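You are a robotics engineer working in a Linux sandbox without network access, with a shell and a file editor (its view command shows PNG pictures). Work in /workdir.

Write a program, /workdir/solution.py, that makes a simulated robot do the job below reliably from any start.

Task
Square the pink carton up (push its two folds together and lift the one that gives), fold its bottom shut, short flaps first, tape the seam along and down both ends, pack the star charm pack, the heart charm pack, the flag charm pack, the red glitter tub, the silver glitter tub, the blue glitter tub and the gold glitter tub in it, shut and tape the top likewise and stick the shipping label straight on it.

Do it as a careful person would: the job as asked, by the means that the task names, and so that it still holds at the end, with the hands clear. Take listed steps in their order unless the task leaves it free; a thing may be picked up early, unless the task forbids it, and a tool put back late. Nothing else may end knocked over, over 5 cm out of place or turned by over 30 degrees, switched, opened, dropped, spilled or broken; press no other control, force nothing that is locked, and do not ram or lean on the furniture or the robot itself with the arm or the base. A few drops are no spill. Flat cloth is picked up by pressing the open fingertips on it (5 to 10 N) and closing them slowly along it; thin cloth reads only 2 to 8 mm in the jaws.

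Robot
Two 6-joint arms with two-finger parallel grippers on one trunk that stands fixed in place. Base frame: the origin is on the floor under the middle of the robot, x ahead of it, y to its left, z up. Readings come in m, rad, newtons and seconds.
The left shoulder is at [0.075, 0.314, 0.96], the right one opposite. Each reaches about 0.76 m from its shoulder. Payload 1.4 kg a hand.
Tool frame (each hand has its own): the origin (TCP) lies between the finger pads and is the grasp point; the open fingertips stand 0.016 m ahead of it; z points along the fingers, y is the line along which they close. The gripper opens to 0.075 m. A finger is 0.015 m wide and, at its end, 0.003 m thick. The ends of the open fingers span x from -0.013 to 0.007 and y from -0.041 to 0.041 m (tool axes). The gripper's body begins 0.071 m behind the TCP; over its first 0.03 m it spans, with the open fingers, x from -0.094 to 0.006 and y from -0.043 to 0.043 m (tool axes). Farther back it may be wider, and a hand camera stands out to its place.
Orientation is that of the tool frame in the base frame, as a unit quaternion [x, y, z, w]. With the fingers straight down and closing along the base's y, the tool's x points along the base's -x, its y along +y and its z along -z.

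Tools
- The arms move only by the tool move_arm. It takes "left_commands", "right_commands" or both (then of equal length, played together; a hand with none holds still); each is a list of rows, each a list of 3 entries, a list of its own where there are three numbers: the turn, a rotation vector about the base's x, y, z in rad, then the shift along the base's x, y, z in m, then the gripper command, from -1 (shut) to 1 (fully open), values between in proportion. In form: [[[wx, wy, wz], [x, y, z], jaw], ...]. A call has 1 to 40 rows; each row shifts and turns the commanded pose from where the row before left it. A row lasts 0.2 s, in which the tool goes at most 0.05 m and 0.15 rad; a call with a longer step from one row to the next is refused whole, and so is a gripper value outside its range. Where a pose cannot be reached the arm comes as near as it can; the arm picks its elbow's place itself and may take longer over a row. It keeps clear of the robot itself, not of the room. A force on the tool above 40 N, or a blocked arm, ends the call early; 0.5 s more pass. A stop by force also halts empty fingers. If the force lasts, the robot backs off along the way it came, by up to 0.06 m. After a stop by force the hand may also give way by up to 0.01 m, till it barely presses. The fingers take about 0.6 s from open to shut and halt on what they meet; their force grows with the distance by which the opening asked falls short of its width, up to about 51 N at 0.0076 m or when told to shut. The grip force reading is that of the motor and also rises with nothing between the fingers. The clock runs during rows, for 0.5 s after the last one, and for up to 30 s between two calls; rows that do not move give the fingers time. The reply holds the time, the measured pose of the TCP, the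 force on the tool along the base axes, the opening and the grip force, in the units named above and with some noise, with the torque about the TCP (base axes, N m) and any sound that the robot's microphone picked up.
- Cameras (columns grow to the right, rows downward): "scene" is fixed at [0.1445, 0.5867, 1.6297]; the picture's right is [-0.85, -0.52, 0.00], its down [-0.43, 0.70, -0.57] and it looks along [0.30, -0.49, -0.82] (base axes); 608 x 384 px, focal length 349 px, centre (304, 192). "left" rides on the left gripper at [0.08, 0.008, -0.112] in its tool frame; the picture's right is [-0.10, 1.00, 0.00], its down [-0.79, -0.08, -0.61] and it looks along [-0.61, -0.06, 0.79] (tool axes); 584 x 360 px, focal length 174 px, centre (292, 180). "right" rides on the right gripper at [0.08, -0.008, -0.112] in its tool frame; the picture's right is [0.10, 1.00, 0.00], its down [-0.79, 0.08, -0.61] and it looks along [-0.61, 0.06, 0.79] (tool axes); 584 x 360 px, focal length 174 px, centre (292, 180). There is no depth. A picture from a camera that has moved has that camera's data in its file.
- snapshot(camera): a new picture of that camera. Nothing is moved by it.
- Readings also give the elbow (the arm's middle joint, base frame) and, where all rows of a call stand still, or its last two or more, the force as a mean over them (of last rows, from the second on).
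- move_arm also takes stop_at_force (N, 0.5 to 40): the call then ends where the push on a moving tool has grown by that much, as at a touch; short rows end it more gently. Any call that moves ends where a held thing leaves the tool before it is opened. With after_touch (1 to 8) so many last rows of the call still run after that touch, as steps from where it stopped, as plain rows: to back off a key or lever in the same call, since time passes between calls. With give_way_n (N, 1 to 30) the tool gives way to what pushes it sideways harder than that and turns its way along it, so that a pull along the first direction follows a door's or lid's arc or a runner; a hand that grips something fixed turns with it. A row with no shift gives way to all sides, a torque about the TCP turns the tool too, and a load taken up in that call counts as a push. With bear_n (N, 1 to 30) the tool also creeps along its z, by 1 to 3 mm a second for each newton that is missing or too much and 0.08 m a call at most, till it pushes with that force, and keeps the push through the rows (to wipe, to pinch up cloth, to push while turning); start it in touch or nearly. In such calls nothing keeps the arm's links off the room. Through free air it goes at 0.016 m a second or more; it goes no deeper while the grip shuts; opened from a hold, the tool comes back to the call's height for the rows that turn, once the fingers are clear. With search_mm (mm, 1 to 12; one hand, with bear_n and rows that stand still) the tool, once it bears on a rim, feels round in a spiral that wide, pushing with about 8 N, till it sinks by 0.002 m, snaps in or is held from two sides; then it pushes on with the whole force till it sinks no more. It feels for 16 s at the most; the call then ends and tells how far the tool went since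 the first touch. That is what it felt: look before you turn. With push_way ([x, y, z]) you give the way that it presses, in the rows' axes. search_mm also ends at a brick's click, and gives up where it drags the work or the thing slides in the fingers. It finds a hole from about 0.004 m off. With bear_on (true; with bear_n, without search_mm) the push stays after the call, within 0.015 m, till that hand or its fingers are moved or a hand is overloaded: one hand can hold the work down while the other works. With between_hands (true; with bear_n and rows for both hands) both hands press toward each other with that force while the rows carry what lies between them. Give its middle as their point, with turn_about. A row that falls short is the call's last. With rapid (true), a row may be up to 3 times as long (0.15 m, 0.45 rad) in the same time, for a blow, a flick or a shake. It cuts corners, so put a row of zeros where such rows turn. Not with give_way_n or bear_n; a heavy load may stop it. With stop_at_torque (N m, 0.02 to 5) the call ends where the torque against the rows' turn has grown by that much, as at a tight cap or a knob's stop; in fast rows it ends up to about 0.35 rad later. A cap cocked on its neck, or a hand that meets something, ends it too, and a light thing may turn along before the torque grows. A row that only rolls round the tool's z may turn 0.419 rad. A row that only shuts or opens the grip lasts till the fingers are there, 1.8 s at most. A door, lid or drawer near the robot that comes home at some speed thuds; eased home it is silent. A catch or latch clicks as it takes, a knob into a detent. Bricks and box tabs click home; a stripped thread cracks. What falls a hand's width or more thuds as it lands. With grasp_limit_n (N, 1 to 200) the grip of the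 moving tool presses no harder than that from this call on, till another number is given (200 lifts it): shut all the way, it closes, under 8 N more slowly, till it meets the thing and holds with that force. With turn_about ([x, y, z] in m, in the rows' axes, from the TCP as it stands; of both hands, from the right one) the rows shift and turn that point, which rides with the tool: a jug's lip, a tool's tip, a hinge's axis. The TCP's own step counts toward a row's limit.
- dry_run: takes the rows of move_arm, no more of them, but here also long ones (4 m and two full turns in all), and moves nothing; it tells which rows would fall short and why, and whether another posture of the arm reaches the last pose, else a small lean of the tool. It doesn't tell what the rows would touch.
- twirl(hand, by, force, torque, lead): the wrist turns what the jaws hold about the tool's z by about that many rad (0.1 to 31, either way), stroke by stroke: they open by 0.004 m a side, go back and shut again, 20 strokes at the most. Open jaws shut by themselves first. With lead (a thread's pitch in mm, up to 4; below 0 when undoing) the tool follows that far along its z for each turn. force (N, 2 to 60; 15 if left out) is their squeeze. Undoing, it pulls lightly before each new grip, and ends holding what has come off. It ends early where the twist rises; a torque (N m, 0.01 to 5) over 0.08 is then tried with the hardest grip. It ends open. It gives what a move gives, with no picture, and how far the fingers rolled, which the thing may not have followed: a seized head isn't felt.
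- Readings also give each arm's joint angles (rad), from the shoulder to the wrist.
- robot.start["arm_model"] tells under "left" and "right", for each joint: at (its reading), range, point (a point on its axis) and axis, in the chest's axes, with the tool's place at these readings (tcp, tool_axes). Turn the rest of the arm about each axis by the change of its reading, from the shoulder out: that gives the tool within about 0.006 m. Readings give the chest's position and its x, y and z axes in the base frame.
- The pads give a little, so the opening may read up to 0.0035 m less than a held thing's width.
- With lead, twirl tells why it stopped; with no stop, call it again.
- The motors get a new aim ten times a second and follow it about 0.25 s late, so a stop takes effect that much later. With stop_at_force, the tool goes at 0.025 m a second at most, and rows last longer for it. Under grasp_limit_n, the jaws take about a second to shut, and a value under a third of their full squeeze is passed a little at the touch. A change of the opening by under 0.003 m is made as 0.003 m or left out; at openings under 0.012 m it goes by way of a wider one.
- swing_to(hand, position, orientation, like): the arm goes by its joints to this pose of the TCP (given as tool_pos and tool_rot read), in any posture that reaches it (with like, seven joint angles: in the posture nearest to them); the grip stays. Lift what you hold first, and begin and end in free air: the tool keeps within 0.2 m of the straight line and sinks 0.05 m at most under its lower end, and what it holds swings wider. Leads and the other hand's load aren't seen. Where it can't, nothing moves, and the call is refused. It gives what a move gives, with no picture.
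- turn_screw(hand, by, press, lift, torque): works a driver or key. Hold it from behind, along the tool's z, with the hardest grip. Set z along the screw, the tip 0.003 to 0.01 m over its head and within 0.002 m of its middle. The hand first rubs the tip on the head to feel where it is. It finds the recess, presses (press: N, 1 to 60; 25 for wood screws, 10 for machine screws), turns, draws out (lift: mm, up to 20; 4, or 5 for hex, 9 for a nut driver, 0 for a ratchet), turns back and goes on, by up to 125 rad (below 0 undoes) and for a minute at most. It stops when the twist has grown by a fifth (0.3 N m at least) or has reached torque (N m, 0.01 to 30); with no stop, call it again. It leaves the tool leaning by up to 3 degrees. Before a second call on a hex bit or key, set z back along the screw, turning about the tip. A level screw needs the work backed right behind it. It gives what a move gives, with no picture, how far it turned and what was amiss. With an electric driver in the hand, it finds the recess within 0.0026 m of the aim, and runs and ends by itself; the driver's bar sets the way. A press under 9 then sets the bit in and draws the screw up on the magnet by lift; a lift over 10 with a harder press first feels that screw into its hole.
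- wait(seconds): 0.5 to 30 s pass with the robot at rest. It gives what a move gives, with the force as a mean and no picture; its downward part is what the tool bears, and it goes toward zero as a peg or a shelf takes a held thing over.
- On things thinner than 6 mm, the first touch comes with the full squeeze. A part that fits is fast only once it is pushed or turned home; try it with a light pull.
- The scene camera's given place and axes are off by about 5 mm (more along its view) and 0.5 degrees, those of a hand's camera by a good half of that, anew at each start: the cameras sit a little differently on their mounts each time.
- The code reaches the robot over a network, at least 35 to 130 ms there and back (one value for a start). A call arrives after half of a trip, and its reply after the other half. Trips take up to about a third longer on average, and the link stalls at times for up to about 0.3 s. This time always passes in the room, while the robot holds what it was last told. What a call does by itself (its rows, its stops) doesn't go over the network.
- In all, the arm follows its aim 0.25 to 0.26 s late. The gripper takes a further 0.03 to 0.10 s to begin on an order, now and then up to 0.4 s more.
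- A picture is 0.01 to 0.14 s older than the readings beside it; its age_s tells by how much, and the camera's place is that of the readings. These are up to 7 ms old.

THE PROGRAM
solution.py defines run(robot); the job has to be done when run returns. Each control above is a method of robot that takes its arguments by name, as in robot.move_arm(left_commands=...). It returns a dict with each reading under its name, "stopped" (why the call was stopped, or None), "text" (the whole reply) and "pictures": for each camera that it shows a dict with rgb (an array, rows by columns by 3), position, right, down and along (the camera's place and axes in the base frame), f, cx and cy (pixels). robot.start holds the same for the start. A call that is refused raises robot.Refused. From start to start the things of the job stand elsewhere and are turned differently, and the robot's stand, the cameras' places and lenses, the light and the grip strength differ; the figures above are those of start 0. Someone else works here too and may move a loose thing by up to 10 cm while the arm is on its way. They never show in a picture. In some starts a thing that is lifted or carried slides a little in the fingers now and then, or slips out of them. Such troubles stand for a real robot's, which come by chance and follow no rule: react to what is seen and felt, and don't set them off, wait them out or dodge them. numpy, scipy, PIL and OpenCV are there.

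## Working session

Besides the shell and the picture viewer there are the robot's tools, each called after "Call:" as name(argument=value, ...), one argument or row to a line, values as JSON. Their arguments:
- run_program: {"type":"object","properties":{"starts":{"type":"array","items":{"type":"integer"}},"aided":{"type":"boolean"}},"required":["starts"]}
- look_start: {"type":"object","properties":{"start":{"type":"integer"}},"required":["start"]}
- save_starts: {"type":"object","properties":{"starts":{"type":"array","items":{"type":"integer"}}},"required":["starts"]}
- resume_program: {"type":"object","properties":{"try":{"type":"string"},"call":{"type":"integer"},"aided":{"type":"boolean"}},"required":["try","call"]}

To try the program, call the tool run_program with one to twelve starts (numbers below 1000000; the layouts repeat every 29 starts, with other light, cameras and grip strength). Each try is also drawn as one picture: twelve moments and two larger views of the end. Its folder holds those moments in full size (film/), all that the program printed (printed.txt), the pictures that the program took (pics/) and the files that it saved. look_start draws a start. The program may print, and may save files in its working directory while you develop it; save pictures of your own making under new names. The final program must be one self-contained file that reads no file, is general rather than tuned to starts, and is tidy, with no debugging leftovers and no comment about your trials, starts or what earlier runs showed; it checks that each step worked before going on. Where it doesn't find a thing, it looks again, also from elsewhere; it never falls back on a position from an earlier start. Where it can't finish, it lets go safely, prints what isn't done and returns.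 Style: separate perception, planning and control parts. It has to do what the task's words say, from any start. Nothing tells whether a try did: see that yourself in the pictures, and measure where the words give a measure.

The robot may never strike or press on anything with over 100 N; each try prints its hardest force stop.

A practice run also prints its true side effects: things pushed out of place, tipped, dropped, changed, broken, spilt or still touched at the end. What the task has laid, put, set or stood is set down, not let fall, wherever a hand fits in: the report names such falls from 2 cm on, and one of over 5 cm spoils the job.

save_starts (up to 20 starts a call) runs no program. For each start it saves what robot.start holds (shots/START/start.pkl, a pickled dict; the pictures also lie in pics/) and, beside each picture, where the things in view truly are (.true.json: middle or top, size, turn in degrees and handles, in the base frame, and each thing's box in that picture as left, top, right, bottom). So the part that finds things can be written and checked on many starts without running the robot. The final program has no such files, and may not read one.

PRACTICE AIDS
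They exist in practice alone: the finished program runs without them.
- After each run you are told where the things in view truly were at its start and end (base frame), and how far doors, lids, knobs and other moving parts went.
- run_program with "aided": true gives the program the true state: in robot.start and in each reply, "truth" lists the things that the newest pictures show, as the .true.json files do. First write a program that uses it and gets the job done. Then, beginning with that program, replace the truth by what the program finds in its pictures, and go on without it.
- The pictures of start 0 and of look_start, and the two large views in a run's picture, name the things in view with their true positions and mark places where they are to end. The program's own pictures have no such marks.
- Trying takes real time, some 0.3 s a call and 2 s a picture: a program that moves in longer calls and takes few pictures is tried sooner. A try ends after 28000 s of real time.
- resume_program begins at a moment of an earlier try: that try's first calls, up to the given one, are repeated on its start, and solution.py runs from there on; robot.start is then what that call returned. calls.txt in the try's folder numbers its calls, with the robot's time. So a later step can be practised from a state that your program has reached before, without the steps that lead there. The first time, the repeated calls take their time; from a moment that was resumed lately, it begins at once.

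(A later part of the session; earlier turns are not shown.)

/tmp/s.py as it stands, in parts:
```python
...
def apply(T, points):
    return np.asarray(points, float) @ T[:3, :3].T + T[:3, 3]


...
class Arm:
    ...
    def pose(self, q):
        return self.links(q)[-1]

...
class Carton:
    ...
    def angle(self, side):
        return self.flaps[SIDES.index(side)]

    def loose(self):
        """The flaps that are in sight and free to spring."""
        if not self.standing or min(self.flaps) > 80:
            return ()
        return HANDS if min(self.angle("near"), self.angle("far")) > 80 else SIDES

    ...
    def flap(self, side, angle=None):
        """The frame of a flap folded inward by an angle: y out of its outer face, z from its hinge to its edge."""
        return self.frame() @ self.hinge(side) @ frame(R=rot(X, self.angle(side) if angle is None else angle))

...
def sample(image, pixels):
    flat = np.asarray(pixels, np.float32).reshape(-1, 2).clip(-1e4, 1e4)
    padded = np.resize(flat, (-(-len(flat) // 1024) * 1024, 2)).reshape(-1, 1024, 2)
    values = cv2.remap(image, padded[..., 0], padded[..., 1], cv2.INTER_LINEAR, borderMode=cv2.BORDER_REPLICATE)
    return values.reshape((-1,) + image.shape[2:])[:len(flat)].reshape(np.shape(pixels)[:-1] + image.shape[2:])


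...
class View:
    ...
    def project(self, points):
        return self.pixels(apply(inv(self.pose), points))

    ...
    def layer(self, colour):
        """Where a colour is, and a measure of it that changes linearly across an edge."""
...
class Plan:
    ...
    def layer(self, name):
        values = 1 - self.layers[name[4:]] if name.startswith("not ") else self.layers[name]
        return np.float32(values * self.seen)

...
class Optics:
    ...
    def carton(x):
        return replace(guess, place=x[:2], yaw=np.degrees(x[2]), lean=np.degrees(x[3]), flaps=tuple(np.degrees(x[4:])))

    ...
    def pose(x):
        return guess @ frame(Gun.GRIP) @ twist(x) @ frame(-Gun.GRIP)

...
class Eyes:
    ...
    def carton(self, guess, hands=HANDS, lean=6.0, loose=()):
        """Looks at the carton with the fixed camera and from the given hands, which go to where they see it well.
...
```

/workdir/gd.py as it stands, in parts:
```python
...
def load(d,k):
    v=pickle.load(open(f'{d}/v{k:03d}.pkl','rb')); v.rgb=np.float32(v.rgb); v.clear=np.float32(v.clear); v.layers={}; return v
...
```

```bash
cd /workdir && sed -n 125,175p prog/d_finders.py; cat v2.py gt.py | head -70; grep -h -B0 "near=" runs/059_*/printed.txt | wc -l; for s in 0 1 7 8 14 19 20 22; do echo "-- $s"; grep -h -E "^ +(left|near)=|carton \[" runs/059_start$s/printed.txt | grep -B1 -E "near=" | grep -o -E "left=[-0-9]+ +right=[-0-9]+ +near=[-0-9]+ +far=[-0-9]+|\| .*" | sed 's/ [lrb]w=[0-9]*//g; s/| C([^)]*) y[-0-9]* t[0-9]*//; s/  */ /g; s/ [lrfb][bt]f=90//g' | tr '\n' ';' | cut -c1-900; echo; done
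```

```text
    """The carton that fits the pink outline best; lean and flaps tell how far those may be from the guess."""
    def carton(x):
        return replace(guess, place=x[:2], yaw=np.degrees(x[2]), lean=np.degrees(x[3]), flaps=tuple(np.degrees(x[4:])))

    start = np.r_[guess.place, np.radians([guess.yaw, guess.lean, *guess.flaps])]
    prior = spread(0.02, 0.02, np.radians([8, lean, *np.broadcast_to(flaps, 4)]) + 1e-4)
    poses = [view.pose for view in views]
    fit = fit_outline(lambda x: ({"pink": carton(x).parts()}, poses), start, prior, views, (20, 14, 9, 6, 4, 3), (0.0015, 0.004))
    return carton(fit.values), fit


def flap_angle(views, carton, side):
    """The angle at which the edges of a flap, whose cut faces stand out pale, lie best on edges in the pictures."""
    half, angles = (LONG if side in HANDS else SHORT) / 2 - SLOT, np.arange(-45, 96, 1.5)
    edges = [(x, 0, FLAP) for x in np.linspace(0.004 - half, half - 0.004, 30)]
    edges += [(x, BOARD / 2, z) for x in (-half, half) for z in np.linspace(0.025, FLAP - 0.004, 8)]
    points, score = np.array([apply(carton.flap(side, angle), edges) for angle in angles]), 0
    for view in views:
        pixels = view.project(points)
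        score = score + ((sample(view.edges(), pixels) - 0.3) * (sample(view.clear, pixels) > 0.99)).sum(1)
    return angles[score.argmax()] - 2


def tape_cover(views, carton):
    """The share of the seam, and that of the upper part of the near wall, that is seen to be under tape."""
    seam = [(x, y, BOARD / 2) for x in np.linspace(-0.1, 0.1, 21) for y in (-0.004, 0.004)]
    tail = [(-LONG / 2 - BOARD, 0, -z) for z in np.linspace(0.008, 0.032, 7)]
    shares = []
    for points, normal in ((seam, Z), (tail, -X)):
        facing = [view for view in views if (apply(inv(carton.frame()), view.pose[:3, 3]) - points[0]) @ normal > 0.03]
        taped = [sample(view.layer("orange")[0], view.project(apply(carton.frame(), points))) > 0.5 for view in facing]
        shares.append(np.any(taped, 0).mean() if facing else 1.0)
    return shares


def fit_gun(views, guess):
    """The pose of the gun on the table, from the outlines of its roll and handle."""
    prior, poses = spread(0.012, 0.012, 1e-4, 1e-4, 1e-4, 0.12), [view.pose for view in views]
    return guess @ twist(fit_outline(lambda x: (Gun.parts(guess @ twist(x)), poses), np.zeros(6), prior, views, (14, 9, 6, 4, 3)).values)


def gun_near(view, guess):
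    """The pose of the gun if a view shows it about where it is thought to lie, else None."""
    G = fit_gun([view], fit_gun([view], guess))
    coloured = np.maximum(view.layer("orange")[0], view.layer("blue")[0])
    masks = [view.silhouette([apply(inv(view.pose) @ G, part)]) * view.clear for part in (Gun.ROLL, Gun.HANDLE)]
    return G if all((mask * coloured).sum() > share * mask.sum() > 50 for mask, share in zip(masks, (0.4, 0.78))) else None


def gun_in_hand(view, guess):
    """The pose of the gun in the fingers, between which it may have slid and turned, from its roll's core; or None."""
"""python3 v2.py cols zoom RUN_startS:k ..: saved views cropped round the carton"""
import sys,glob,pickle; sys.path.insert(0,'/workdir/prog')
from z_job import *
cols,S=int(sys.argv[1]),int(sys.argv[2]); ims=[]
for a in sys.argv[3:]:
    r,k=a.split(':'); k=int(k); d=f'/workdir/runs/{r}'; v=pickle.load(open(f'{d}/v{k:03d}.pkl','rb'))
    f=[j for j in range(k,0,-1) if glob.glob(f'{d}/fit{j:03d}.pkl')]
    c=pickle.load(open(f'{d}/fit{f[0]:03d}.pkl','rb'))[2]
    p=v.project(np.vstack(c.parts())); m=(p.min(0)+p.max(0))/2; h=max(np.ptp(p,axis=0))*0.62
    M=np.float32([[S/2/h,0,S/2-m[0]*S/2/h],[0,S/2/h,S/2-m[1]*S/2/h]]); im=cv2.warpAffine(v.rgb,M,(S,S),flags=cv2.INTER_CUBIC)
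    if v.camera!='scene': im=im[::-1,::-1].copy()
    cv2.putText(im,a[4:],(4,16),0,0.5,(0,255,0),1); ims.append(im)
while len(ims)%cols: ims.append(ims[0]*0)
cv2.imwrite('/workdir/v/a.png',np.vstack([np.hstack(ims[i:i+cols]) for i in range(0,len(ims),cols)])[...,::-1])
import sys,pickle; sys.path.insert(0,'/workdir/prog')
from z_job import *
from scipy.optimize import least_squares
np.set_printoptions(precision=3,suppress=True,linewidth=200)
def true_gun(t,G0):
    def res(w):
        R=G0[:3,:3]@Rotation.from_rotvec(w).as_matrix()
        return np.r_[(R@vec(-0.094,-0.0175,0)-(vec(*t['handles'][0])-t['centre']))*1e3, (np.degrees(np.arccos(R[2,2]))-t['tilt'])*2, wrap(bearing(R[:,0])-t['yaw'])*2*np.hypot(*R[:2,0])]
    r=least_squares(res,np.zeros(3)); return frame(t['centre'],G0[:3,:3]@Rotation.from_rotvec(r.x).as_matrix()),r.fun
def delta(A,B):
    D=inv(A)@B; return np.round(D[:3,3]*1e3,1),np.round(np.degrees(rotvec(D[:3,:3])),1)
class Refused(Exception): pass
import __main__; __main__.Refused=Refused
134
-- 0
 bbf=-16;left=2 right=-17 near=-0 far=1; bbf=-16 lbf=25;left=1 right=-17 near=-0 far=24;| ; bbf=-16 lbf=25 rbf=25;left=1 right=-17 near=25 far=25;| ; bbf=-18 lbf=69 rbf=70;left=1 right=-20 near=68 far=68; btf=-16;left=2 right=-17 near=1 far=-0; btf=-16 ltf=-23 rtf=-30;left=1 right=-17 near=-24 far=-32; btf=-16 ltf=63 rtf=65;left=-0 right=-17 near=61 far=64; btf=-16 ltf=63 rtf=65;left=1 right=-17 near=61 far=64; btf=-16 ltf=58 rtf=61;left=-0 right=-17 near=55 far=60; btf=-16 ltf=58 rtf=61; btf=-16 ltf=61 rtf=64;left=-0 right=-17 near=58 far=62; btf=-16 ltf=61 rtf=64;

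-- 1
 bbf=-17;left=6 right=-18 near=-4 far=2; bbf=-17 lbf=24;left=2 right=-18 near=-2 far=25;| ; bbf=-17 lbf=24 rbf=25;left=4 right=-18 near=25 far=25; bbf=-17 lbf=24 rbf=25;left=4 right=-18 near=25 far=25;| ; bbf=-17 lbf=68 rbf=73;left=2 right=-20 near=70 far=67;

-- 7
 bbf=-17;left=7 right=-20 near=-4 far=-2; bbf=-17 lbf=24;left=2 right=-20 near=-5 far=26; bbf=-17 lbf=24;left=4 right=-18 near=-2 far=26;| ; bbf=-17 lbf=24 rbf=23;left=2 right=-20 near=24 far=25; bbf=-17 lbf=24 rbf=23;left=4 right=-20 near=25 far=24;| ; bbf=-17 lbf=68 rbf=68;left=4 right=-22 near=70 far=68; btf=-17;left=6 right=-18 near=-2 far=-0; btf=-17 ltf=-27 rtf=-27;left=4 right=-18 near=-30 far=-29; btf=-17 ltf=-27 rtf=-27;left=2 right=-17 near=-29 far=-29; btf=-17 ltf=63 rtf=64;left=2 right=-18 near=64 far=64; btf=-17 ltf=63 rtf=64;left=4 right=-18 near=64 far=66; btf=-17 ltf=59 rtf=61;left=2 right=-18 near=61 far=62; btf=-17 ltf=59 rtf=61; btf=-17 ltf=62 rtf=64;left=2 right=-18 near=64 far=64; btf=-17 ltf=62 rtf=64;

-- 8
 bbf=-16;left=6 right=-18 near=-4 far=-0; bbf=-16 lbf=23;left=2 right=-18 near=56 far=24; bbf=-16 lbf=23;left=2 right=-18 near=58 far=22;| ; bbf=-16 lbf=23;left=2 right=-18 near=56 far=24; bbf=-16 lbf=23;left=2 right=-18 near=56 far=22;| ; bbf=-16 lbf=70;left=1 right=-18 near=56 far=70; bbf=-16 lbf=70;left=2 right=-18 near=56 far=70;

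-- 14
 bbf=-16;left=2 right=-17 near=-0 far=1; bbf=-16 lbf=25;left=-0 right=-17 near=1 far=24;| ; bbf=-16 lbf=25 rbf=25;left=-0 right=-17 near=25 far=25;| ; bbf=-16 lbf=68 rbf=76;left=-0 right=-18 near=74 far=67; btf=-16;left=2 right=-17 near=-0 far=-2; btf=-16 ltf=-28 rtf=-29;left=-0 right=-17 near=-29 far=-32; btf=-16 ltf=63 rtf=64;left=-0 right=-17 near=62 far=62; btf=-16 ltf=63 rtf=64;left=1 right=-18 near=62 far=62; btf=-16 ltf=58 rtf=62;left=-0 right=-17 near=56 far=61; btf=-16 ltf=58 rtf=62; btf=-16 ltf=55 rtf=59;left=-0 right=-17 near=55 far=60; btf=-16 ltf=55 rtf=59;

-- 19
 bbf=-16;left=6 right=-18 near=-4 far=2; bbf=-16 lbf=24;left=2 right=-17 near=-4 far=25;| ; bbf=-16 lbf=24 rbf=25;left=4 right=-20 near=25 far=25;| ; bbf=-16 lbf=69 rbf=71;left=2 right=-20 near=68 far=68; btf=-17;left=4 right=-17 near=-2 far=-2; btf=-17 ltf=-32 rtf=-25;left=2 right=-18 near=-34 far=-23; btf=-17 ltf=66 rtf=63;left=2 right=-18 near=64 far=62; btf=-17 ltf=66 rtf=63;left=2 right=-18 near=64 far=62;

-- 20
 bbf=-17;left=4 right=-18 near=-2 far=1; bbf=-17 lbf=23;left=2 right=-18 near=-0 far=24;| ; bbf=-17 lbf=23 rbf=23;left=2 right=-18 near=25 far=24;| ; bbf=-17 lbf=68 rbf=70;left=2 right=-20 near=70 far=67; btf=-14;left=4 right=-16 near=-0 far=-0; btf=-14 ltf=-26 rtf=-28;left=2 right=-17 near=-28 far=-30; btf=-14 ltf=64 rtf=63;left=2 right=-16 near=62 far=61; btf=-14 ltf=64 rtf=63;left=2 right=-17 near=62 far=61;

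-- 22
 bbf=-16;left=4 right=-18 near=-4 far=1; bbf=-16 lbf=24;left=2 right=-17 near=-2 far=25;| ; bbf=-16 lbf=24 rbf=24;left=2 right=-17 near=25 far=25;| ; bbf=-16 lbf=66 rbf=75;left=2 right=-17 near=73 far=66; btf=-16;left=4 right=-17 near=-0 far=-0; btf=-16 ltf=-31 rtf=-25;left=2 right=-18 near=-34 far=-26; btf=-16 ltf=64 rtf=63;left=1 right=-17 near=61 far=61; btf=-16 ltf=64 rtf=63;left=1 right=-18 near=62 far=61;
```

```bash
cd /workdir && cat > fa.py <<'EOF'
"""offline flap-angle test"""
from gt import *
import glob,os,sys
def cases(pattern):
    for f in sorted(glob.glob(f'/workdir/runs/{pattern}/fit*.pkl')):
        d,k=os.path.dirname(f),int(f[-7:-4]); guess,a,c=pickle.load(open(f,'rb'))
        if not c.standing or not os.path.exists(f'{d}/v{k+2:03d}.pkl'): continue
        V=[pickle.load(open(f'{d}/v{k+j:03d}.pkl','rb')) for j in range(3)]
        if [v.camera for v in V]!=['scene','left','right']: continue
        T=V[-1].truth
        if 'pink carton' not in T or abs(T['pink carton']['tilt']-90)>2: continue
        for v in V: v.rgb=np.float32(v.rgb); v.clear=np.float32(v.clear); v.layers={}
        truth={}
        for side in SIDES:
            best=(0.04,None)
            for n,t in T.items():
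                if 'flap' in n:
                    e=np.linalg.norm(apply(c.flap(side,t.get('now',0)),(0,0,FLAP/2))-t['centre'])
                    if e<best[0]: best=(e,t.get('now',0))
            if best[1] is not None: truth[side]=best[1]
        yield d.split('/')[-1],k,V,guess,c,truth
if __name__=='__main__':
    C=list(cases('05[89]_start*'))
    for _,_,V,_,_,_ in C:
        for v in V: v.rgb=np.uint8(v.rgb); v.clear=np.uint8(v.clear)
    pickle.dump(C,open('/tmp/flaps.pkl','wb')); print(len(C))
EOF
time python3 fa.py; ls -la /tmp/flaps.pkl
```

```text
302
-rw-r--r-- 1 agent agent 793618627 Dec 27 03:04 /tmp/flaps.pkl
real	0m6.333s
user	0m1.860s
sys	0m3.125s
```

```bash
cd /workdir && cat > fa2.py <<'EOF'
from gt import *
C=pickle.load(open('/tmp/flaps.pkl','rb'))
def hidden(eye,points,carton,side):
    """which points lie behind the carton's other walls and flaps"""
    out=np.zeros(points.shape[:-1],bool)
    for other in SIDES:
        half=(LONG if other in HANDS else SHORT)/2
        for F,length in [(carton.flap(other,180),WALL)]+[(carton.flap(other),FLAP)]*(other!=side):
            a,b=apply(inv(F),eye),apply(inv(F),points)
            s=a[1]/(a[1]-b[...,1]+1e-9); p=a+s[...,None]*(b-a)
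            out|=(s>0)&(s<1)&(abs(b[...,1])>0.005)&(abs(p[...,0])<half)&(p[...,2]>0)&(p[...,2]<length)
    return out
def curves(views,carton,side):
    half, angles = (LONG if side in HANDS else SHORT) / 2 - SLOT, np.arange(-45, 96, 1.5)
    edges = [(x, 0, FLAP) for x in np.linspace(0.004 - half, half - 0.004, 30)]
    edges += [(x, BOARD / 2, z) for x in (-half, half) for z in np.linspace(0.025, FLAP - 0.004, 8)]
    points=np.array([apply(carton.flap(side, angle), edges) for angle in angles])
    face=np.array([apply(carton.flap(side, angle), [(x,0,z) for x in np.linspace(0.01-half,half-0.01,12) for z in (0.045,0.066)]) for angle in angles])
    out=[]
    for view in views:
        px=view.project(points); fx=view.project(face)
        e=sample(view.edges(),px); c=sample(view.clear,px)>0.99; h=hidden(view.pose[:3,3],points,carton,side)
        out.append((e,c,h,sample(view.layer('pink')[0],fx),sample(view.clear,fx)>0.99))
    return angles,out
D=[]
for run,k,V,guess,c,truth in C:
    for v in V: v.rgb=np.float32(v.rgb); v.clear=np.float32(v.clear)
    for side in (c.loose() if guess.standing else ()):
        if side in truth and not (side in ('near','far') and min(guess.angle('near'),guess.angle('far'))>80): D.append((run,k,side,truth[side],guess.angle(side),c.angle(side),*curves(V,c,side)))
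    for v in V: v.rgb=v.clear=v.layers=None
pickle.dump(D,open('/tmp/curves.pkl','wb')); print(len(D))
EOF
time python3 fa2.py && cat > fa3.py <<'EOF'
import pickle,numpy as np
D=pickle.load(open('/tmp/curves.pkl','rb'))
def test(name,f,show=False):
    errs=[];marg=[]
    for run,k,side,t,g,fit,A,out in D:
        s=f(A,out,g); a=A[s.argmax()]-2; errs.append(a-t); near=abs(A-2-t)<9; marg.append(s[near].max()-s[~near].max())
        if show and abs(a-t)>7: print('   ',run,k,side,'true',t,'guess',round(g),'fit',round(fit),'got',a,'margin %.1f'%marg[-1])
    e=abs(np.array(errs)); print(name,'bad',(e>7).sum(),'of',len(e),'rms %.2f'%np.sqrt((e[e<=7]**2).mean()),'margins',np.round(np.percentile(marg,[1,3,5,10,50]),1))
test('old',lambda A,o,g:sum(((e-0.3)*c).sum(1) for e,c,h,p,q in o),True)
test('occl',lambda A,o,g:sum(((e-0.3)*(c&~h)).sum(1) for e,c,h,p,q in o))
for b in (0.2,0.3,0.4):
  for w in (0,0.5,1): test(f'occl b{b} pink{w}',lambda A,o,g:sum(((e-b)*(c&~h)).sum(1)-w*((1-p)*q).sum(1) for e,c,h,p,q in o))
test('best',lambda A,o,g:sum(((e-0.3)*(c&~h)).sum(1)-0.5*((1-p)*q).sum(1) for e,c,h,p,q in o),True)
EOF
python3 fa3.py
```

```text
679
    058_start16 63 right true 52.1 guess 43 fit 43 got 41.5 margin -5.9
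    058_start2 76 left true 90.3 guess 55 fit 55 got 55.0 margin -63.0
    058_start2 76 right true 90.1 guess 43 fit 43 got 44.5 margin -51.9
    058_start2 194 left true 90.3 guess 55 fit 55 got 53.5 margin -49.9
    058_start2 194 right true 90.1 guess 42 fit 42 got 43.0 margin -40.4
    058_start25 66 right true 52.2 guess 40 fit 40 got 40.0 margin -12.1
    058_start4 67 left true 90.3 guess 54 fit 54 got 52.0 margin -55.7
    058_start4 67 right true 90.2 guess 43 fit 43 got 44.5 margin -51.7
    058_start7 58 right true -15.5 guess -22 fit -17 got -23.0 margin 3.2
    058_start7 58 far true 68.0 guess 73 fit 73 got -44.0 margin -14.5
    058_start7 84 right true 51.7 guess 44 fit 44 got 44.5 margin 5.9
    058_start7 111 left true 89.8 guess 55 fit 61 got 62.5 margin -41.0
    058_start7 111 right true 90.3 guess 54 fit 53 got 55.0 margin -25.1
    059_start0 70 left true 90.0 guess 55 fit 55 got -47.0 margin -11.9
    059_start0 70 right true 90.1 guess 40 fit 40 got 41.5 margin -4.7
    059_start0 154 left true 51.8 guess 42 fit 60 got 59.5 margin 0.5
    059_start0 159 left true 90.3 guess 60 fit 58 got -20.0 margin -12.4
    059_start0 159 right true 90.2 guess 42 fit 42 got 43.0 margin -3.1
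    059_start0 162 left true 90.3 guess 58 fit 83 got -47.0 margin -26.0
    059_start0 162 right true 90.2 guess 42 fit 58 got 58.0 margin -18.8
    059_start14 71 left true 90.3 guess 54 fit 54 got 52.0 margin -49.2
    059_start14 71 right true 90.2 guess 40 fit 41 got 40.0 margin -44.3
    059_start19 85 left true 90.2 guess 54 fit 53 got -8.0 margin -20.1
    059_start19 85 right true 90.2 guess 43 fit 43 got 44.5 margin -16.2
    059_start20 74 left true 90.3 guess 54 fit 54 got 52.0 margin -38.1
    059_start20 74 right true 90.2 guess 38 fit 39 got 40.0 margin -34.9
    059_start20 170 left true 89.9 guess 54 fit 54 got 52.0 margin -48.0
    059_start20 170 right true 89.9 guess 42 fit 42 got 41.5 margin -36.3
    059_start20 173 left true 89.9 guess 54 fit 71 got 37.0 margin -8.8
    059_start20 173 right true 89.9 guess 42 fit 63 got 80.5 margin -3.6
    059_start22 76 left true 90.2 guess 56 fit 57 got -41.0 margin -12.7
    059_start22 76 right true 90.2 guess 42 fit 42 got 44.5 margin -14.2
    059_start22 155 left true 90.2 guess 58 fit 57 got 71.5 margin -13.9
    059_start22 155 right true 90.3 guess 40 fit 41 got 41.5 margin -17.4
    059_start22 158 left true 90.2 guess 57 fit 67 got -47.0 margin -23.1
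    059_start22 158 right true 90.3 guess 41 fit 61 got -32.0 margin -15.9
    059_start7 62 left true 89.9 guess 55 fit 61 got 58.0 margin -43.2
    059_start7 62 right true 90.3 guess 42 fit 44 got 43.0 margin -52.5
    059_start7 65 right true 90.3 guess 44 fit 72 got 53.5 margin -0.8
    059_start7 68 right true 90.3 guess 14 fit 15 got 13.0 margin -14.1
    059_start7 73 left true 89.9 guess 90 fit 90 got 61.0 margin -4.9
    059_start7 73 right true 90.1 guess 13 fit 10 got 46.0 margin -8.6
    059_start7 120 left true -0.3 guess 3 fit 4 got 8.5 margin 2.5
    059_start7 120 near true -27.1 guess -23 fit -28 got -38.0 margin -0.3
    059_start7 120 far true -26.8 guess -28 fit -34 got 89.5 margin -8.2
    059_start7 143 left true -0.3 guess 4 fit 4 got 7.0 margin 4.7
    059_start7 149 left true -0.3 guess 2 fit 4 got 7.0 margin 4.1
    059_start7 167 left true 89.8 guess 54 fit 54 got 52.0 margin -29.0
    059_start7 167 right true 90.1 guess 43 fit 43 got 44.5 margin -30.5
    059_start8 42 near true -0.0 guess 56 fit 57 got 58.0 margin -2.1
    059_start8 45 near true -0.0 guess 56 fit 56 got 56.5 margin -4.0
    059_start8 48 near true -1.5 guess 56 fit 58 got 56.5 margin -1.6
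old bad 52 of 679 rms 2.45 margins [-48.3 -19.7  -8.7   4.3  23.6]
occl bad 53 of 679 rms 2.46 margins [-43.9 -18.3 -11.9   5.2  25. ]
occl b0.2 pink0 bad 57 of 679 rms 2.45 margins [-44.8 -22.7 -11.8   4.   24.9]
occl b0.2 pink0.5 bad 54 of 679 rms 2.53 margins [-44.5 -18.6  -6.3   5.9  28.8]
occl b0.2 pink1 bad 54 of 679 rms 2.58 margins [-42.6 -20.4  -6.3   5.7  30.3]
occl b0.3 pink0 bad 53 of 679 rms 2.46 margins [-43.9 -18.3 -11.9   5.2  25. ]
occl b0.3 pink0.5 bad 52 of 679 rms 2.53 margins [-43.5 -18.8  -7.2   6.3  28.7]
occl b0.3 pink1 bad 52 of 679 rms 2.57 margins [-41.9 -20.1  -6.7   6.3  29.5]
occl b0.4 pink0 bad 51 of 679 rms 2.46 margins [-42.  -17.9  -9.    5.7  25.3]
occl b0.4 pink0.5 bad 51 of 679 rms 2.54 margins [-41.8 -19.9  -7.2   6.4  27.9]
occl b0.4 pink1 bad 51 of 679 rms 2.56 margins [-39.1 -17.1  -6.2   5.2  29.3]
    058_start16 63 right true 52.1 guess 43 fit 43 got 40.0 margin -9.5
    058_start2 76 left true 90.3 guess 55 fit 55 got 56.5 margin -48.2
    058_start2 76 right true 90.1 guess 43 fit 43 got 44.5 margin -44.3
    058_start2 194 left true 90.3 guess 55 fit 55 got 53.5 margin -32.7
    058_start2 194 right true 90.1 guess 42 fit 42 got 44.5 margin -36.3
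    058_start22 97 left true 51.6 guess 56 fit 62 got 59.5 margin 17.3
    058_start25 66 right true 52.2 guess 40 fit 40 got 41.5 margin -13.6
    058_start4 67 left true 90.3 guess 54 fit 54 got 52.0 margin -44.2
    058_start4 67 right true 90.2 guess 43 fit 43 got 44.5 margin -47.5
    058_start7 58 right true -15.5 guess -22 fit -17 got -23.0 margin 3.2
    058_start7 58 far true 68.0 guess 73 fit 73 got -18.5 margin -10.3
    058_start7 96 left true 52.4 guess 55 fit 60 got 61.0 margin 10.9
    058_start7 102 left true 52.4 guess 61 fit 62 got 62.5 margin -4.5
    058_start7 111 left true 89.8 guess 55 fit 61 got 61.0 margin -20.0
    058_start7 111 right true 90.3 guess 54 fit 53 got 55.0 margin -44.5
    059_start0 70 left true 90.0 guess 55 fit 55 got 49.0 margin -6.7
    059_start0 70 right true 90.1 guess 40 fit 40 got 41.5 margin -10.6
    059_start0 154 left true 51.8 guess 42 fit 60 got 61.0 margin -1.3
    059_start0 159 left true 90.3 guess 60 fit 58 got 53.5 margin -8.5
    059_start0 159 right true 90.2 guess 42 fit 42 got 43.0 margin -17.3
    059_start0 162 left true 90.3 guess 58 fit 83 got -39.5 margin -25.4
    059_start0 162 right true 90.2 guess 42 fit 58 got 58.0 margin -25.0
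    059_start14 71 left true 90.3 guess 54 fit 54 got 52.0 margin -33.4
    059_start14 71 right true 90.2 guess 40 fit 41 got 40.0 margin -47.5
    059_start19 85 left true 90.2 guess 54 fit 53 got 50.5 margin -10.1
    059_start19 85 right true 90.2 guess 43 fit 43 got 44.5 margin -19.1
    059_start20 74 left true 90.3 guess 54 fit 54 got 53.5 margin -23.0
    059_start20 74 right true 90.2 guess 38 fit 39 got 38.5 margin -36.0
    059_start20 170 left true 89.9 guess 54 fit 54 got 53.5 margin -33.1
    059_start20 170 right true 89.9 guess 42 fit 42 got 41.5 margin -42.3
    059_start20 173 left true 89.9 guess 54 fit 71 got 70.0 margin -7.8
    059_start20 173 right true 89.9 guess 42 fit 63 got -44.0 margin -18.1
    059_start22 76 left true 90.2 guess 56 fit 57 got 52.0 margin -2.1
    059_start22 76 right true 90.2 guess 42 fit 42 got 43.0 margin -17.2
    059_start22 150 left true 51.5 guess 42 fit 60 got 59.5 margin 17.4
    059_start22 155 left true 90.2 guess 58 fit 57 got 71.5 margin -13.9
    059_start22 155 right true 90.3 guess 40 fit 41 got 41.5 margin -10.9
    059_start22 158 right true 90.3 guess 41 fit 61 got -32.0 margin -23.2
    059_start7 62 left true 89.9 guess 55 fit 61 got 58.0 margin -28.6
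    059_start7 62 right true 90.3 guess 42 fit 44 got 43.0 margin -50.5
    059_start7 65 right true 90.3 guess 44 fit 72 got 52.0 margin -1.2
    059_start7 68 right true 90.3 guess 14 fit 15 got 46.0 margin -6.6
    059_start7 73 right true 90.1 guess 13 fit 10 got 47.5 margin -7.1
    059_start7 120 left true -0.3 guess 3 fit 4 got 8.5 margin 2.8
    059_start7 120 near true -27.1 guess -23 fit -28 got -38.0 margin -0.2
    059_start7 120 far true -26.8 guess -28 fit -34 got -47.0 margin -0.2
    059_start7 143 left true -0.3 guess 4 fit 4 got 7.0 margin 4.9
    059_start7 149 left true -0.3 guess 2 fit 4 got 7.0 margin 4.6
    059_start7 167 left true 89.8 guess 54 fit 54 got 61.0 margin -15.1
    059_start7 167 right true 90.1 guess 43 fit 43 got 44.5 margin -43.4
    059_start8 42 near true -0.0 guess 56 fit 57 got 56.5 margin -2.0
    059_start8 45 near true -0.0 guess 56 fit 56 got 56.5 margin -1.1
best bad 52 of 679 rms 2.53 margins [-43.5 -18.8  -7.2   6.3  28.7]
real	0m23.160s
user	0m22.908s
sys	0m0.400s
```

```bash
cd /workdir && cat > fa3.py <<'EOF'
import pickle,numpy as np
D=pickle.load(open('/tmp/curves.pkl','rb'))
D=[d for d in D if not(d[2] in('left','right') and d[3]>85)]
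def test(name,f,show=False,sides=('near','far')):
    errs=[];marg=[]
    for run,k,side,t,g,fit,A,out in D:
        if side not in sides: continue
        s=f(A,out,g); a=A[s.argmax()]-2; errs.append(a-t); near=abs(A-2-t)<9; marg.append(s[near].max()-s[~near].max())
        if show and (abs(a-t)>7 or marg[-1]<4): print('   ',run,k,side,'true',t,'guess',round(g),'fit',round(fit),'got',a,'margin %.1f'%marg[-1],'per view',[round(float((((e-0.3)*(c&~h)).sum(1))[near].max()),1) for e,c,h,p,q in out],[round(float((((e-0.3)*(c&~h)).sum(1))[np.where(~near,s,-99).argmax()]),1) for e,c,h,p,q in out],A[np.where(~near,s,-99).argmax()])
    e=abs(np.array(errs)); print(name,'bad',(e>7).sum(),'of',len(e),'rms %.2f'%np.sqrt((e[e<=7]**2).mean()),'margins',np.round(np.percentile(marg,[1,3,5,10,50]),1))
test('old',lambda A,o,g:sum(((e-0.3)*c).sum(1) for e,c,h,p,q in o))
for b in (0.3,0.4):
  for w in (0,1): test(f'occl b{b} pink{w}',lambda A,o,g:sum(((e-b)*(c&~h)).sum(1)-w*((1-p)*q).sum(1) for e,c,h,p,q in o))
test('best',lambda A,o,g:sum(((e-0.3)*(c&~h)).sum(1)-0.5*((1-p)*q).sum(1) for e,c,h,p,q in o),True)
EOF
python3 fa3.py
```

```text
old bad 6 of 227 rms 1.74 margins [-3.5  0.5  3.7 10.5 26. ]
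occl b0.3 pink0 bad 6 of 227 rms 1.74 margins [-3.4  1.5  3.6 10.7 26.9]
occl b0.3 pink1 bad 5 of 227 rms 1.83 margins [-0.6  3.4  7.  13.5 31.5]
occl b0.4 pink0 bad 4 of 227 rms 1.75 margins [-1.1  4.   6.3 10.7 26.4]
occl b0.4 pink1 bad 3 of 227 rms 1.82 margins [ 0.1  3.9  7.2 12.8 31.6]
    058_start7 58 far true 68.0 guess 73 fit 73 got -18.5 margin -10.3 per view [0.0, -1.8, 0.3] [6.0, 5.1, 0.0] -16.5
    059_start0 96 far true -30.5 guess -27 fit -28 got -32.0 margin 0.9 per view [-0.2, 10.8, 16.0] [3.1, 21.0, -2.2] 58.5
    059_start1 46 near true 73.4 guess 73 fit 73 got 73.0 margin 2.0 per view [0.0, 5.8, 10.3] [0.0, 6.3, 4.0] 66.0
    059_start7 120 near true -27.1 guess -23 fit -28 got -38.0 margin -0.2 per view [17.3, 18.2, 3.3] [8.9, 19.6, 4.3] -36.0
    059_start7 120 far true -26.8 guess -28 fit -34 got -47.0 margin -0.2 per view [0.3, 0.1, 5.1] [2.3, 1.1, 0.9] -45.0
    059_start8 39 near true -0.0 guess 0 fit 0 got -3.5 margin 3.8 per view [8.9, 26.7, 15.7] [11.6, 13.5, 4.3] 57.0
    059_start8 42 near true -0.0 guess 56 fit 57 got 56.5 margin -2.0 per view [9.0, 25.0, 14.5] [12.8, 12.9, 6.4] 58.5
    059_start8 45 near true -0.0 guess 56 fit 56 got 56.5 margin -1.1 per view [10.2, 26.0, 17.5] [13.3, 13.5, 6.5] 58.5
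    059_start8 48 near true -1.5 guess 56 fit 58 got -0.5 margin 3.5 per view [5.3, 25.2, 14.3] [12.0, 16.3, 6.6] 58.5
best bad 5 of 227 rms 1.75 margins [-0.9  3.2  6.7 12.3 30.2]
```

```bash
cd /workdir && cat >> fa3.py <<'EOF'
from scipy.ndimage import maximum_filter1d as mf
print()
def variant(b,w,n,occl,lam=0):
    def f(A,o,g):
        S=[((e-b)*(c&~(h&occl))).sum(1)-w*((1-p)*q).sum(1) for e,c,h,p,q in o]
        return sum(mf(s,n) for s in S)+0.3*sum(S)-lam*np.clip(abs(A-2-g)/25,0,1)
    return f
for sides in (('near','far'),('left','right')):
  for occl in (False,True):
    for b,w,n in ((0.3,0,5),(0.4,0,5),(0.4,1,5),(0.4,1,7),(0.5,1,5)):
        test(f'{sides[0]} occl {occl} b{b} w{w} n{n}',variant(b,w,n,occl),sides=sides)
test('x',variant(0.4,1,5,False),True)
EOF
python3 fa3.py | sed -n '/^$/,$p'
```

```text
near occl False b0.3 w0 n5 bad 2 of 227 rms 1.64 margins [ 0.4  6.6  8.2 12.8 32.5]
near occl False b0.4 w0 n5 bad 2 of 227 rms 1.66 margins [ 0.9  8.9 10.6 14.9 32.7]
near occl False b0.4 w1 n5 bad 2 of 227 rms 1.75 margins [ 0.2  9.7 13.  17.8 36.2]
near occl False b0.4 w1 n7 bad 3 of 227 rms 1.79 margins [ 0.3  7.4 10.3 14.  30.9]
near occl False b0.5 w1 n5 bad 3 of 227 rms 1.72 margins [ 0.3 10.1 12.6 17.4 36.7]
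near occl True b0.3 w0 n5 bad 3 of 227 rms 1.52 margins [ 0.6  6.5  8.  13.2 32.6]
near occl True b0.4 w0 n5 bad 1 of 227 rms 1.58 margins [ 1.5  8.  10.3 13.8 32.7]
near occl True b0.4 w1 n5 bad 3 of 227 rms 1.68 margins [ 0.7  9.9 11.3 17.3 36.1]
near occl True b0.4 w1 n7 bad 3 of 227 rms 1.75 margins [ 0.7  7.5  9.9 13.8 30.9]
near occl True b0.5 w1 n5 bad 1 of 227 rms 1.73 margins [ 0.7  8.5 10.2 17.3 36.1]
left occl False b0.3 w0 n5 bad 8 of 413 rms 2.84 margins [ 1.3  2.6  4.1  7.7 24.8]
left occl False b0.4 w0 n5 bad 9 of 413 rms 2.84 margins [ 1.   2.7  3.3  8.4 25. ]
left occl False b0.4 w1 n5 bad 21 of 413 rms 3.06 margins [-3.2 -0.1  1.8  5.5 30.1]
left occl False b0.4 w1 n7 bad 22 of 413 rms 2.99 margins [-3.2 -0.9  1.8  4.4 21.6]
left occl False b0.5 w1 n5 bad 21 of 413 rms 3.07 margins [-3.2 -0.1  1.9  5.3 30.3]
left occl True b0.3 w0 n5 bad 7 of 413 rms 2.86 margins [ 1.7  3.2  6.1  9.  26. ]
left occl True b0.4 w0 n5 bad 8 of 413 rms 2.85 margins [ 1.5  3.2  5.8  9.4 26.2]
left occl True b0.4 w1 n5 bad 12 of 413 rms 2.99 margins [-0.1  3.   4.8  8.1 30.5]
left occl True b0.4 w1 n7 bad 9 of 413 rms 2.95 margins [ 0.6  2.5  3.9  6.3 22.9]
left occl True b0.5 w1 n5 bad 13 of 413 rms 3.00 margins [-1.1  2.   3.1  7.  30.2]
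    058_start7 58 far true 68.0 guess 73 fit 73 got 50.5 margin -19.4 per view [0.0, -1.8, 0.3] [0.0, -2.3, 6.7] 52.5
    059_start0 96 far true -30.5 guess -27 fit -28 got 56.5 margin -4.4 per view [-0.2, 10.8, 16.0] [3.1, 21.0, -2.2] 58.5
    059_start1 46 near true 73.4 guess 73 fit 73 got 68.5 margin 0.5 per view [0.0, 5.8, 10.3] [0.0, 6.3, 4.0] 66.0
    059_start7 120 near true -27.1 guess -23 fit -28 got -33.5 margin 0.8 per view [17.3, 18.2, 3.3] [10.2, 19.2, 3.1] -34.5
    059_start7 120 far true -26.8 guess -28 fit -34 got -32.0 margin 0.1 per view [0.3, 0.1, 5.1] [0.1, 1.1, -1.4] 91.5
x bad 2 of 227 rms 1.75 margins [ 0.2  9.7 13.  17.8 36.2]
```

```bash
cd /workdir; cat prog/l_tape.py prog/k_turn.py
```

```text
from k_turn import *

# ---------------------------------------------------------------------------------------------------------------------
# Control: taping
# ---------------------------------------------------------------------------------------------------------------------


class Taper(Worker):
    """Tapes the seam of the end that is up: the right hand rolls the gun, the left one holds the carton.

    The tape is heard to rip as it unrolls, and to snap where a strip ends. `whole` is set once one is laid in a piece.
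    """

    FORCE, EASED = 5.5, 4.8

    def __init__(self, rig, eyes, gunner, folder, turner):
        super().__init__(rig, eyes)
        self.gunner, self.folder, self.turner = gunner, folder, turner
        self.seam, self.stops, self.whole = None, 0, False

    def tool(self, station, out=0.0):
        return self.seam.gun(station, out) @ self.gunner.held

    def gun(self):
        return self.rig.pose("right") @ inv(self.gunner.held)

    def go_on(self, motion):
        """Repeats a motion that is stopped, a few times in all, as the tape ties the gun to the carton till it is cut."""
        while True:
            try:
                return motion()
            except Trouble:
                self.stops += 1
                if self.stops > 3 or not self.gunner.holds():
                    raise

    def glide(self, station, out):
        self.go_on(lambda: self.rig.track({"right": self.tool(station, out)}, speed=0.05))

    def press(self, station, force):
        self.go_on(lambda: self.rig.move({"right": (self.tool(station), -force * self.seam.normal(station))}, speed=0.05))

    def roll(self, stations, force=FORCE, gain=0.0):
        """Leads the roller through stations with an even force. It can be steered only where it rolls along the top."""
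        for station in stations:
            self.press(station, force)
            self.seam.feel(station, self.gun())
            self.rig.hands["right"].aim = self.tool(station)
            self.rig.correct("right", gain=gain)

    def prepare(self):
        """Takes the gun to the far end of the carton, and shuts the flaps."""
        scene, gunner = self.scene, self.gunner
        if not Seam(scene.carton).within_reach():
            self.turner.swivel(SLANT - 2)
        self.go({"left": vantage("left", scene.carton, scene.solids())})
        gunner.take_for_taping(scene.working_room())
        self.go({"right": Seam(scene.carton).gun(Seam.READY) @ gunner.held})
        gunner.gauge()
        self.eyes.carton(scene.carton, ["left"], lean=2)
        self.folder.hold_shut()
        self.seam, self.stops = Seam(scene.carton), 0

    def start(self):
        """Presses the tape's end on the far wall and rolls up it, harder each time till the tape has taken."""
        rig = self.rig
        rig.track({"right": [self.tool(Seam.READY), self.tool(Seam.START, 0.015)]}, speed=0.1)
        rig.move({"left": -14 * Z})
        for force in (self.FORCE, 7, 8.5):
            self.glide(Seam.START, 0.006)
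            self.roll([Seam.START] * 2, force)
            rig.heard = ""
            self.roll(Seam.RISE, force)
            if "rip" in rig.heard:
                return
            self.glide(Seam.RISE[-1], 0.012)
        raise Trouble("the tape doesn't take")

    def steady(self):
        """Takes the left fingers off the flaps, which the tape now holds, and bears down beside the tape's way."""
        rig, carton = self.rig, self.scene.carton
        rig.relax("left")
        rig.move({"left": [astride(carton, 90, 0.02)[0], (steadying(carton, 0.025), SHUT)]}, speed=0.12)
        rig.correct("left")
        rig.move({"left": [steadying(carton, 0.002), (steadying(carton), -18 * Z)]}, speed=0.05)
        rig.correct("left", gain=0.5)

    def round_edge(self):
        """Draws the roller clear of the near edge, off which the soft wrist would snap, and presses it on just below."""
        def below(margin):
            return self.seam.miss(Seam.UNDER, self.gun())[2] < margin

        self.press(Seam.BRINK, 0.25 * self.FORCE)
        for out in (0.01, 0.016, 0.022):
            self.glide(Seam.BEYOND, out)
            self.glide(Seam.UNDER, out)
            if below(0.007):
                self.glide(Seam.UNDER, 0.004)
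                self.roll([Seam.UNDER], self.EASED)
                if below(0.009):
                    return
            self.rig.relax("right")
        raise Trouble("the roller doesn't get round the edge")

    def lay_strip(self):
        self.prepare()
        rig = self.rig
        self.start()
        self.roll(Seam.CREST)
        self.roll(Seam.ONSET, gain=0.5)
        self.go_on(self.steady)
        self.roll(Seam.RUN, gain=0.5)
        self.round_edge()
        self.roll(Seam.FALL[:1], self.EASED)
        torn, rig.heard = "snap" in rig.heard, ""
        for last in Seam.FALL[1:] + Seam.CUT:
            self.roll([last], self.EASED)
            if "snap" in rig.heard:
                break
        rig.relax()
        rig.move({"right": self.tool(last, 0.02)}, speed=0.06)
        above = shifted(self.tool(last, 0.03), 0.09 * Z)
        rig.move({"left": steadying(self.scene.carton, 0.05), "right": [above, shifted(above, vec(0, -0.13, 0.02))]}, speed=0.15)
        expect("snap" in rig.heard, "the tape was not cut")
        expect(not torn, "the tape tore on the way")
        self.whole = True

    def tape(self):
        if not self.whole:
            self.lay_strip()
            self.gunner.put(self.gunner.berth)
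        carton = self.eyes.carton(self.scene.carton, lean=2)
        self.whole = False
        expect(min(tape_cover(self.eyes.latest, carton)) > 0.7, "the tape doesn't lie along the seam and down the wall")
from j_folds import *

# ---------------------------------------------------------------------------------------------------------------------
# Control: turning the carton over
# ---------------------------------------------------------------------------------------------------------------------


class Turner(Worker):
    """Pinches the carton between both hands to turn it round on the table, and to lay it on its side.

    From the yaw HANDOVER on, the right hand can get at the carton's farther end.
    """

    FORCE, HANDOVER = 12.0, -57.0

    def close(self, pinch):
        rig, carton = self.rig, self.scene.carton
        ready = {hand: T for hand, (T, _) in pinch.poses(carton, 0.025).items()}
        self.go({hand: shifted(T, 0.05 * Z) for hand, T in ready.items()}, SHUT)
        expect(self.eyes.carton_stayed(*HANDS), "the carton has moved")
        rig.track(ready, speed=0.1)
        rig.track({hand: T for hand, (T, _) in pinch.poses(carton, 0.006).items()}, speed=0.06)
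        pinch.half += self.lead(pinch.poses(carton))

    def lead(self, *stages, down=0.0, speed=0.08):
        """Takes the pinch through stages; returns how much farther apart than planned each hand stays."""
        rig = self.rig
        rig.move({hand: [(stage[hand][0], -self.FORCE * stage[hand][1] - down * Z) for stage in stages] for hand in HANDS},
                 speed=speed, turn=0.5)
        wider = np.mean([rig.lag(hand) @ stages[-1][hand][1] for hand in HANDS])
        expect(abs(wider) < 0.014, "the carton has slipped from between the hands")
        for hand, (T, normal) in stages[-1].items():
            rig.hands[hand].aim = shifted(T, wider * normal)
        rig.correct(*HANDS, gain=0.6)
        return wider

    def part(self, stage):
        self.rig.relax()
        self.rig.move({hand: [shifted(T, 0.004 * normal), shifted(T, 0.03 * normal), shifted(T, 0.04 * normal + 0.06 * Z)]
                       for hand, (T, normal) in stage.items()}, speed=0.1)

    def drag(self, pinch, goal):
        carton, self.scene.becoming = self.scene.carton, (goal,)
        for shares in ((0.15, 0.3), (0.5, 0.7), (0.85, 1.0)):
            self.lead(*(pinch.poses(partway(carton, goal, s)) for s in shares), down=0.7)
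        self.scene.carton = goal

    def swivel(self, yaw):
        """Turns the carton that stands at a slant, and draws it onto the bench."""
        scene, pinch = self.scene, Pinch(ends=False)
        self.close(pinch)
        self.drag(pinch, replace(scene.carton, place=scene.bench() - [0.01, 0], yaw=yaw))
        self.part(pinch.poses(scene.carton))
        expect(self.eyes.carton(scene.carton, lean=2, loose=scene.carton.loose()).yaw < yaw + 6, "the carton did not turn")

    def lay_down(self):
        """Lays the carton on its side, with its open top toward the robot."""
        scene, pinch = self.scene, Pinch(ends=True)
        if not scene.carton.standing:
            return
        if scene.carton.yaw > self.HANDOVER + 6:
            self.swivel(self.HANDOVER)
        self.close(pinch)
        self.drag(pinch, replace(scene.carton, place=scene.bench(), yaw=ACROSS))
        carton, tilt = scene.carton, Pinch.CARRIED
        lying = Carton(vec(max(0.48, scene.front + 0.17), carton.place[1]), ACROSS, -carton.lean, standing=False, floored=True)
        foot = replace(carton, place=lying.place - (WALL / 2 + FLAP + SHORT / 2 + BOARD) * vec(-sin(ACROSS), cos(ACROSS)))
        scene.becoming = foot, lying
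        self.lead(pinch.poses(carton, lift=0.025), speed=0.05)
        for s in (1 / 3, 2 / 3, 1):
            self.lead(pinch.poses(partway(carton, foot, s), tilt=s * tilt, lift=0.018))
        self.lead(pinch.poses(foot, tilt=tilt), speed=0.04)
        for tilts in ((52, 58), (65, 72), (79, 85), (90,)):
            self.lead(*(pinch.poses(foot, tilt=tilt) for tilt in tilts), down=1.5, speed=0.05)
        self.part(pinch.poses(foot, tilt=90))
        self.eyes.carton(lying, lean=3)
```

```bash
cd /workdir; cat tl.sh; ./tl.sh 059_start0 1050 1090 | cut -c1-170 | head -70
```

```text
#!/bin/bash
# tl.sh RUN_startS from to: compact taping log
awk -v a=$2 -v b=$3 '/^\[/{t=substr($1,2)+0} t>=a&&t<=b' runs/$1/printed.txt | grep -h 'start:\|round_edge\|steady\|lay_strip\|heard\|TROUBLE\|in hand' | sed -E "s/ [lrfb][bt]f=(90|89|88|87)//g; s/ [lrb]w=[0-9]*//g; s/ r\([-0-9,]*\)//; s/ w2[0-9]//; s/ G\([-0-9,]*\)//; s/ dG\([-0-9,]*\)//; s/press:[0-9]* //; s/ t90//; s/ *! \{'heard': '(.*)'\}/   \1/" | cut -c1-130 | awk '/^   /{printf " %s",$1;next}{printf "\n%s",$0}'

[1050] start:71 e(2,2,3) F(6,-4,-6) R(123,6,-53) Rt(123,3,-55) | C(496,-102,793) y-44
[1051] start:71 e(3,3,3) F(8,-4,-5) R(123,6,-53) Rt(123,3,-55) | C(496,-102,793) y-44 snap,
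[1053] start:73 e(4,3,3) F(5,-3,-8) R(123,10,-25) Rt(121,7,-27) | C(496,-102,792) y-44 rip
[1054] start:73 e(4,4,5) F(4,-3,-6) R(122,13,-2) Rt(120,9,-2) | C(496,-102,792) y-44 rip
[1055] lay_strip:109 e(2,4,1) F(3,-2,-4) R(115,9,8) Rt(114,3,6) | C(496,-102,792) y-44
[1056] lay_strip:109 e(2,0,-2) F(4,0,2) R(101,2,10) Rt(105,-3,10) | C(496,-102,792) y-44 rip
[1058] lay_strip:110 e(5,-1,-1) F(3,-1,2) R(76,3,9) Rt(79,-3,9) | C(496,-102,792) y-44 rip
[1060] lay_strip:110 e(2,0,0) F(4,-1,2) R(41,3,10) Rt(45,-2,10) | C(496,-102,792) y-44
[1062] steady:83 l(472,-90,886) e(7,2,0) F(-5,4,-2) w0 R(41,2,10) Rt(43,-2,9) | C(496,-102,792) y-44
[1063] steady:85 l(459,-90,857) e(-6,3,-5) F(2,0,18) w0 R(40,2,10) Rt(42,-3,9) | C(496,-101,792) y-44 rip
[1066] lay_strip:112 e(-1,1,1) F(2,2,1) R(-4,3,9) Rt(-2,0,10) | C(496,-102,792) y-44 rip
[1068] lay_strip:112 e(-1,1,2) F(1,0,3) R(-43,1,10) Rt(-42,-1,9) | C(496,-102,792) y-44 rip
[1070] lay_strip:112 e(0,-1,1) F(-1,-4,0) R(-74,0,11) Rt(-73,-4,9) | C(496,-102,792) y-44 rip
[1072] lay_strip:112 e(-1,0,0) F(0,-5,0) R(-106,0,11) Rt(-104,-3,10) | C(496,-102,792) y-44
[1073] round_edge:93 e(-1,4,0) F(1,-5,-4) R(-129,6,6) Rt(-126,3,7) | C(496,-102,792) y-44
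[1074] round_edge:95 e(-1,3,2) F(1,-4,-4) R(-139,5,7) Rt(-136,2,7) | C(496,-102,792) y-44
[1075] round_edge:96 e(-2,1,1) F(0,-2,-2) R(-136,-1,-9) Rt(-133,-3,-9) | C(496,-102,792) y-44
[1076] round_edge:98 e(1,1,0) F(-2,6,-5) R(-129,0,-11) Rt(-128,-1,-12) | C(496,-102,792) y-44 rip
[1077] round_edge:99 e(0,2,-1) F(-6,8,-4) R(-130,3,-15) Rt(-129,0,-14) | C(496,-102,792) y-44 rip
[1078] lay_strip:114 e(1,1,4) F(-6,3,-2) R(-131,4,-27) Rt(-128,3,-24) | C(496,-102,792) y-44 rip
[1080] lay_strip:117 e(0,1,4) F(-6,3,-2) R(-131,4,-53) Rt(-128,4,-51) | C(496,-102,792) y-44 snap
[1081] lay_strip:117 e(0,3,6) F(-4,6,-5) R(-132,8,-50) Rt(-130,7,-49) | C(496,-102,792) y-44
[1082] lay_strip:121 e(-1,2,0) F(0,-5,-5) R(-153,1,-56) Rt(-155,0,-61) | C(496,-102,792) y-44
[1085] lay_strip:123 l(469,-90,909) e(4,2,-3) F(-2,1,-3) w0 e(2,1,4) F(-1,1,-2) R(-76,-90,56) Rt(-78,-95,52) | C(496,-102,792) y-4
## TROUBLE call 972 t=1085 tape the top: the tape tore on the way ['tape:130', 'lay_strip:125', 'expect:18']
```

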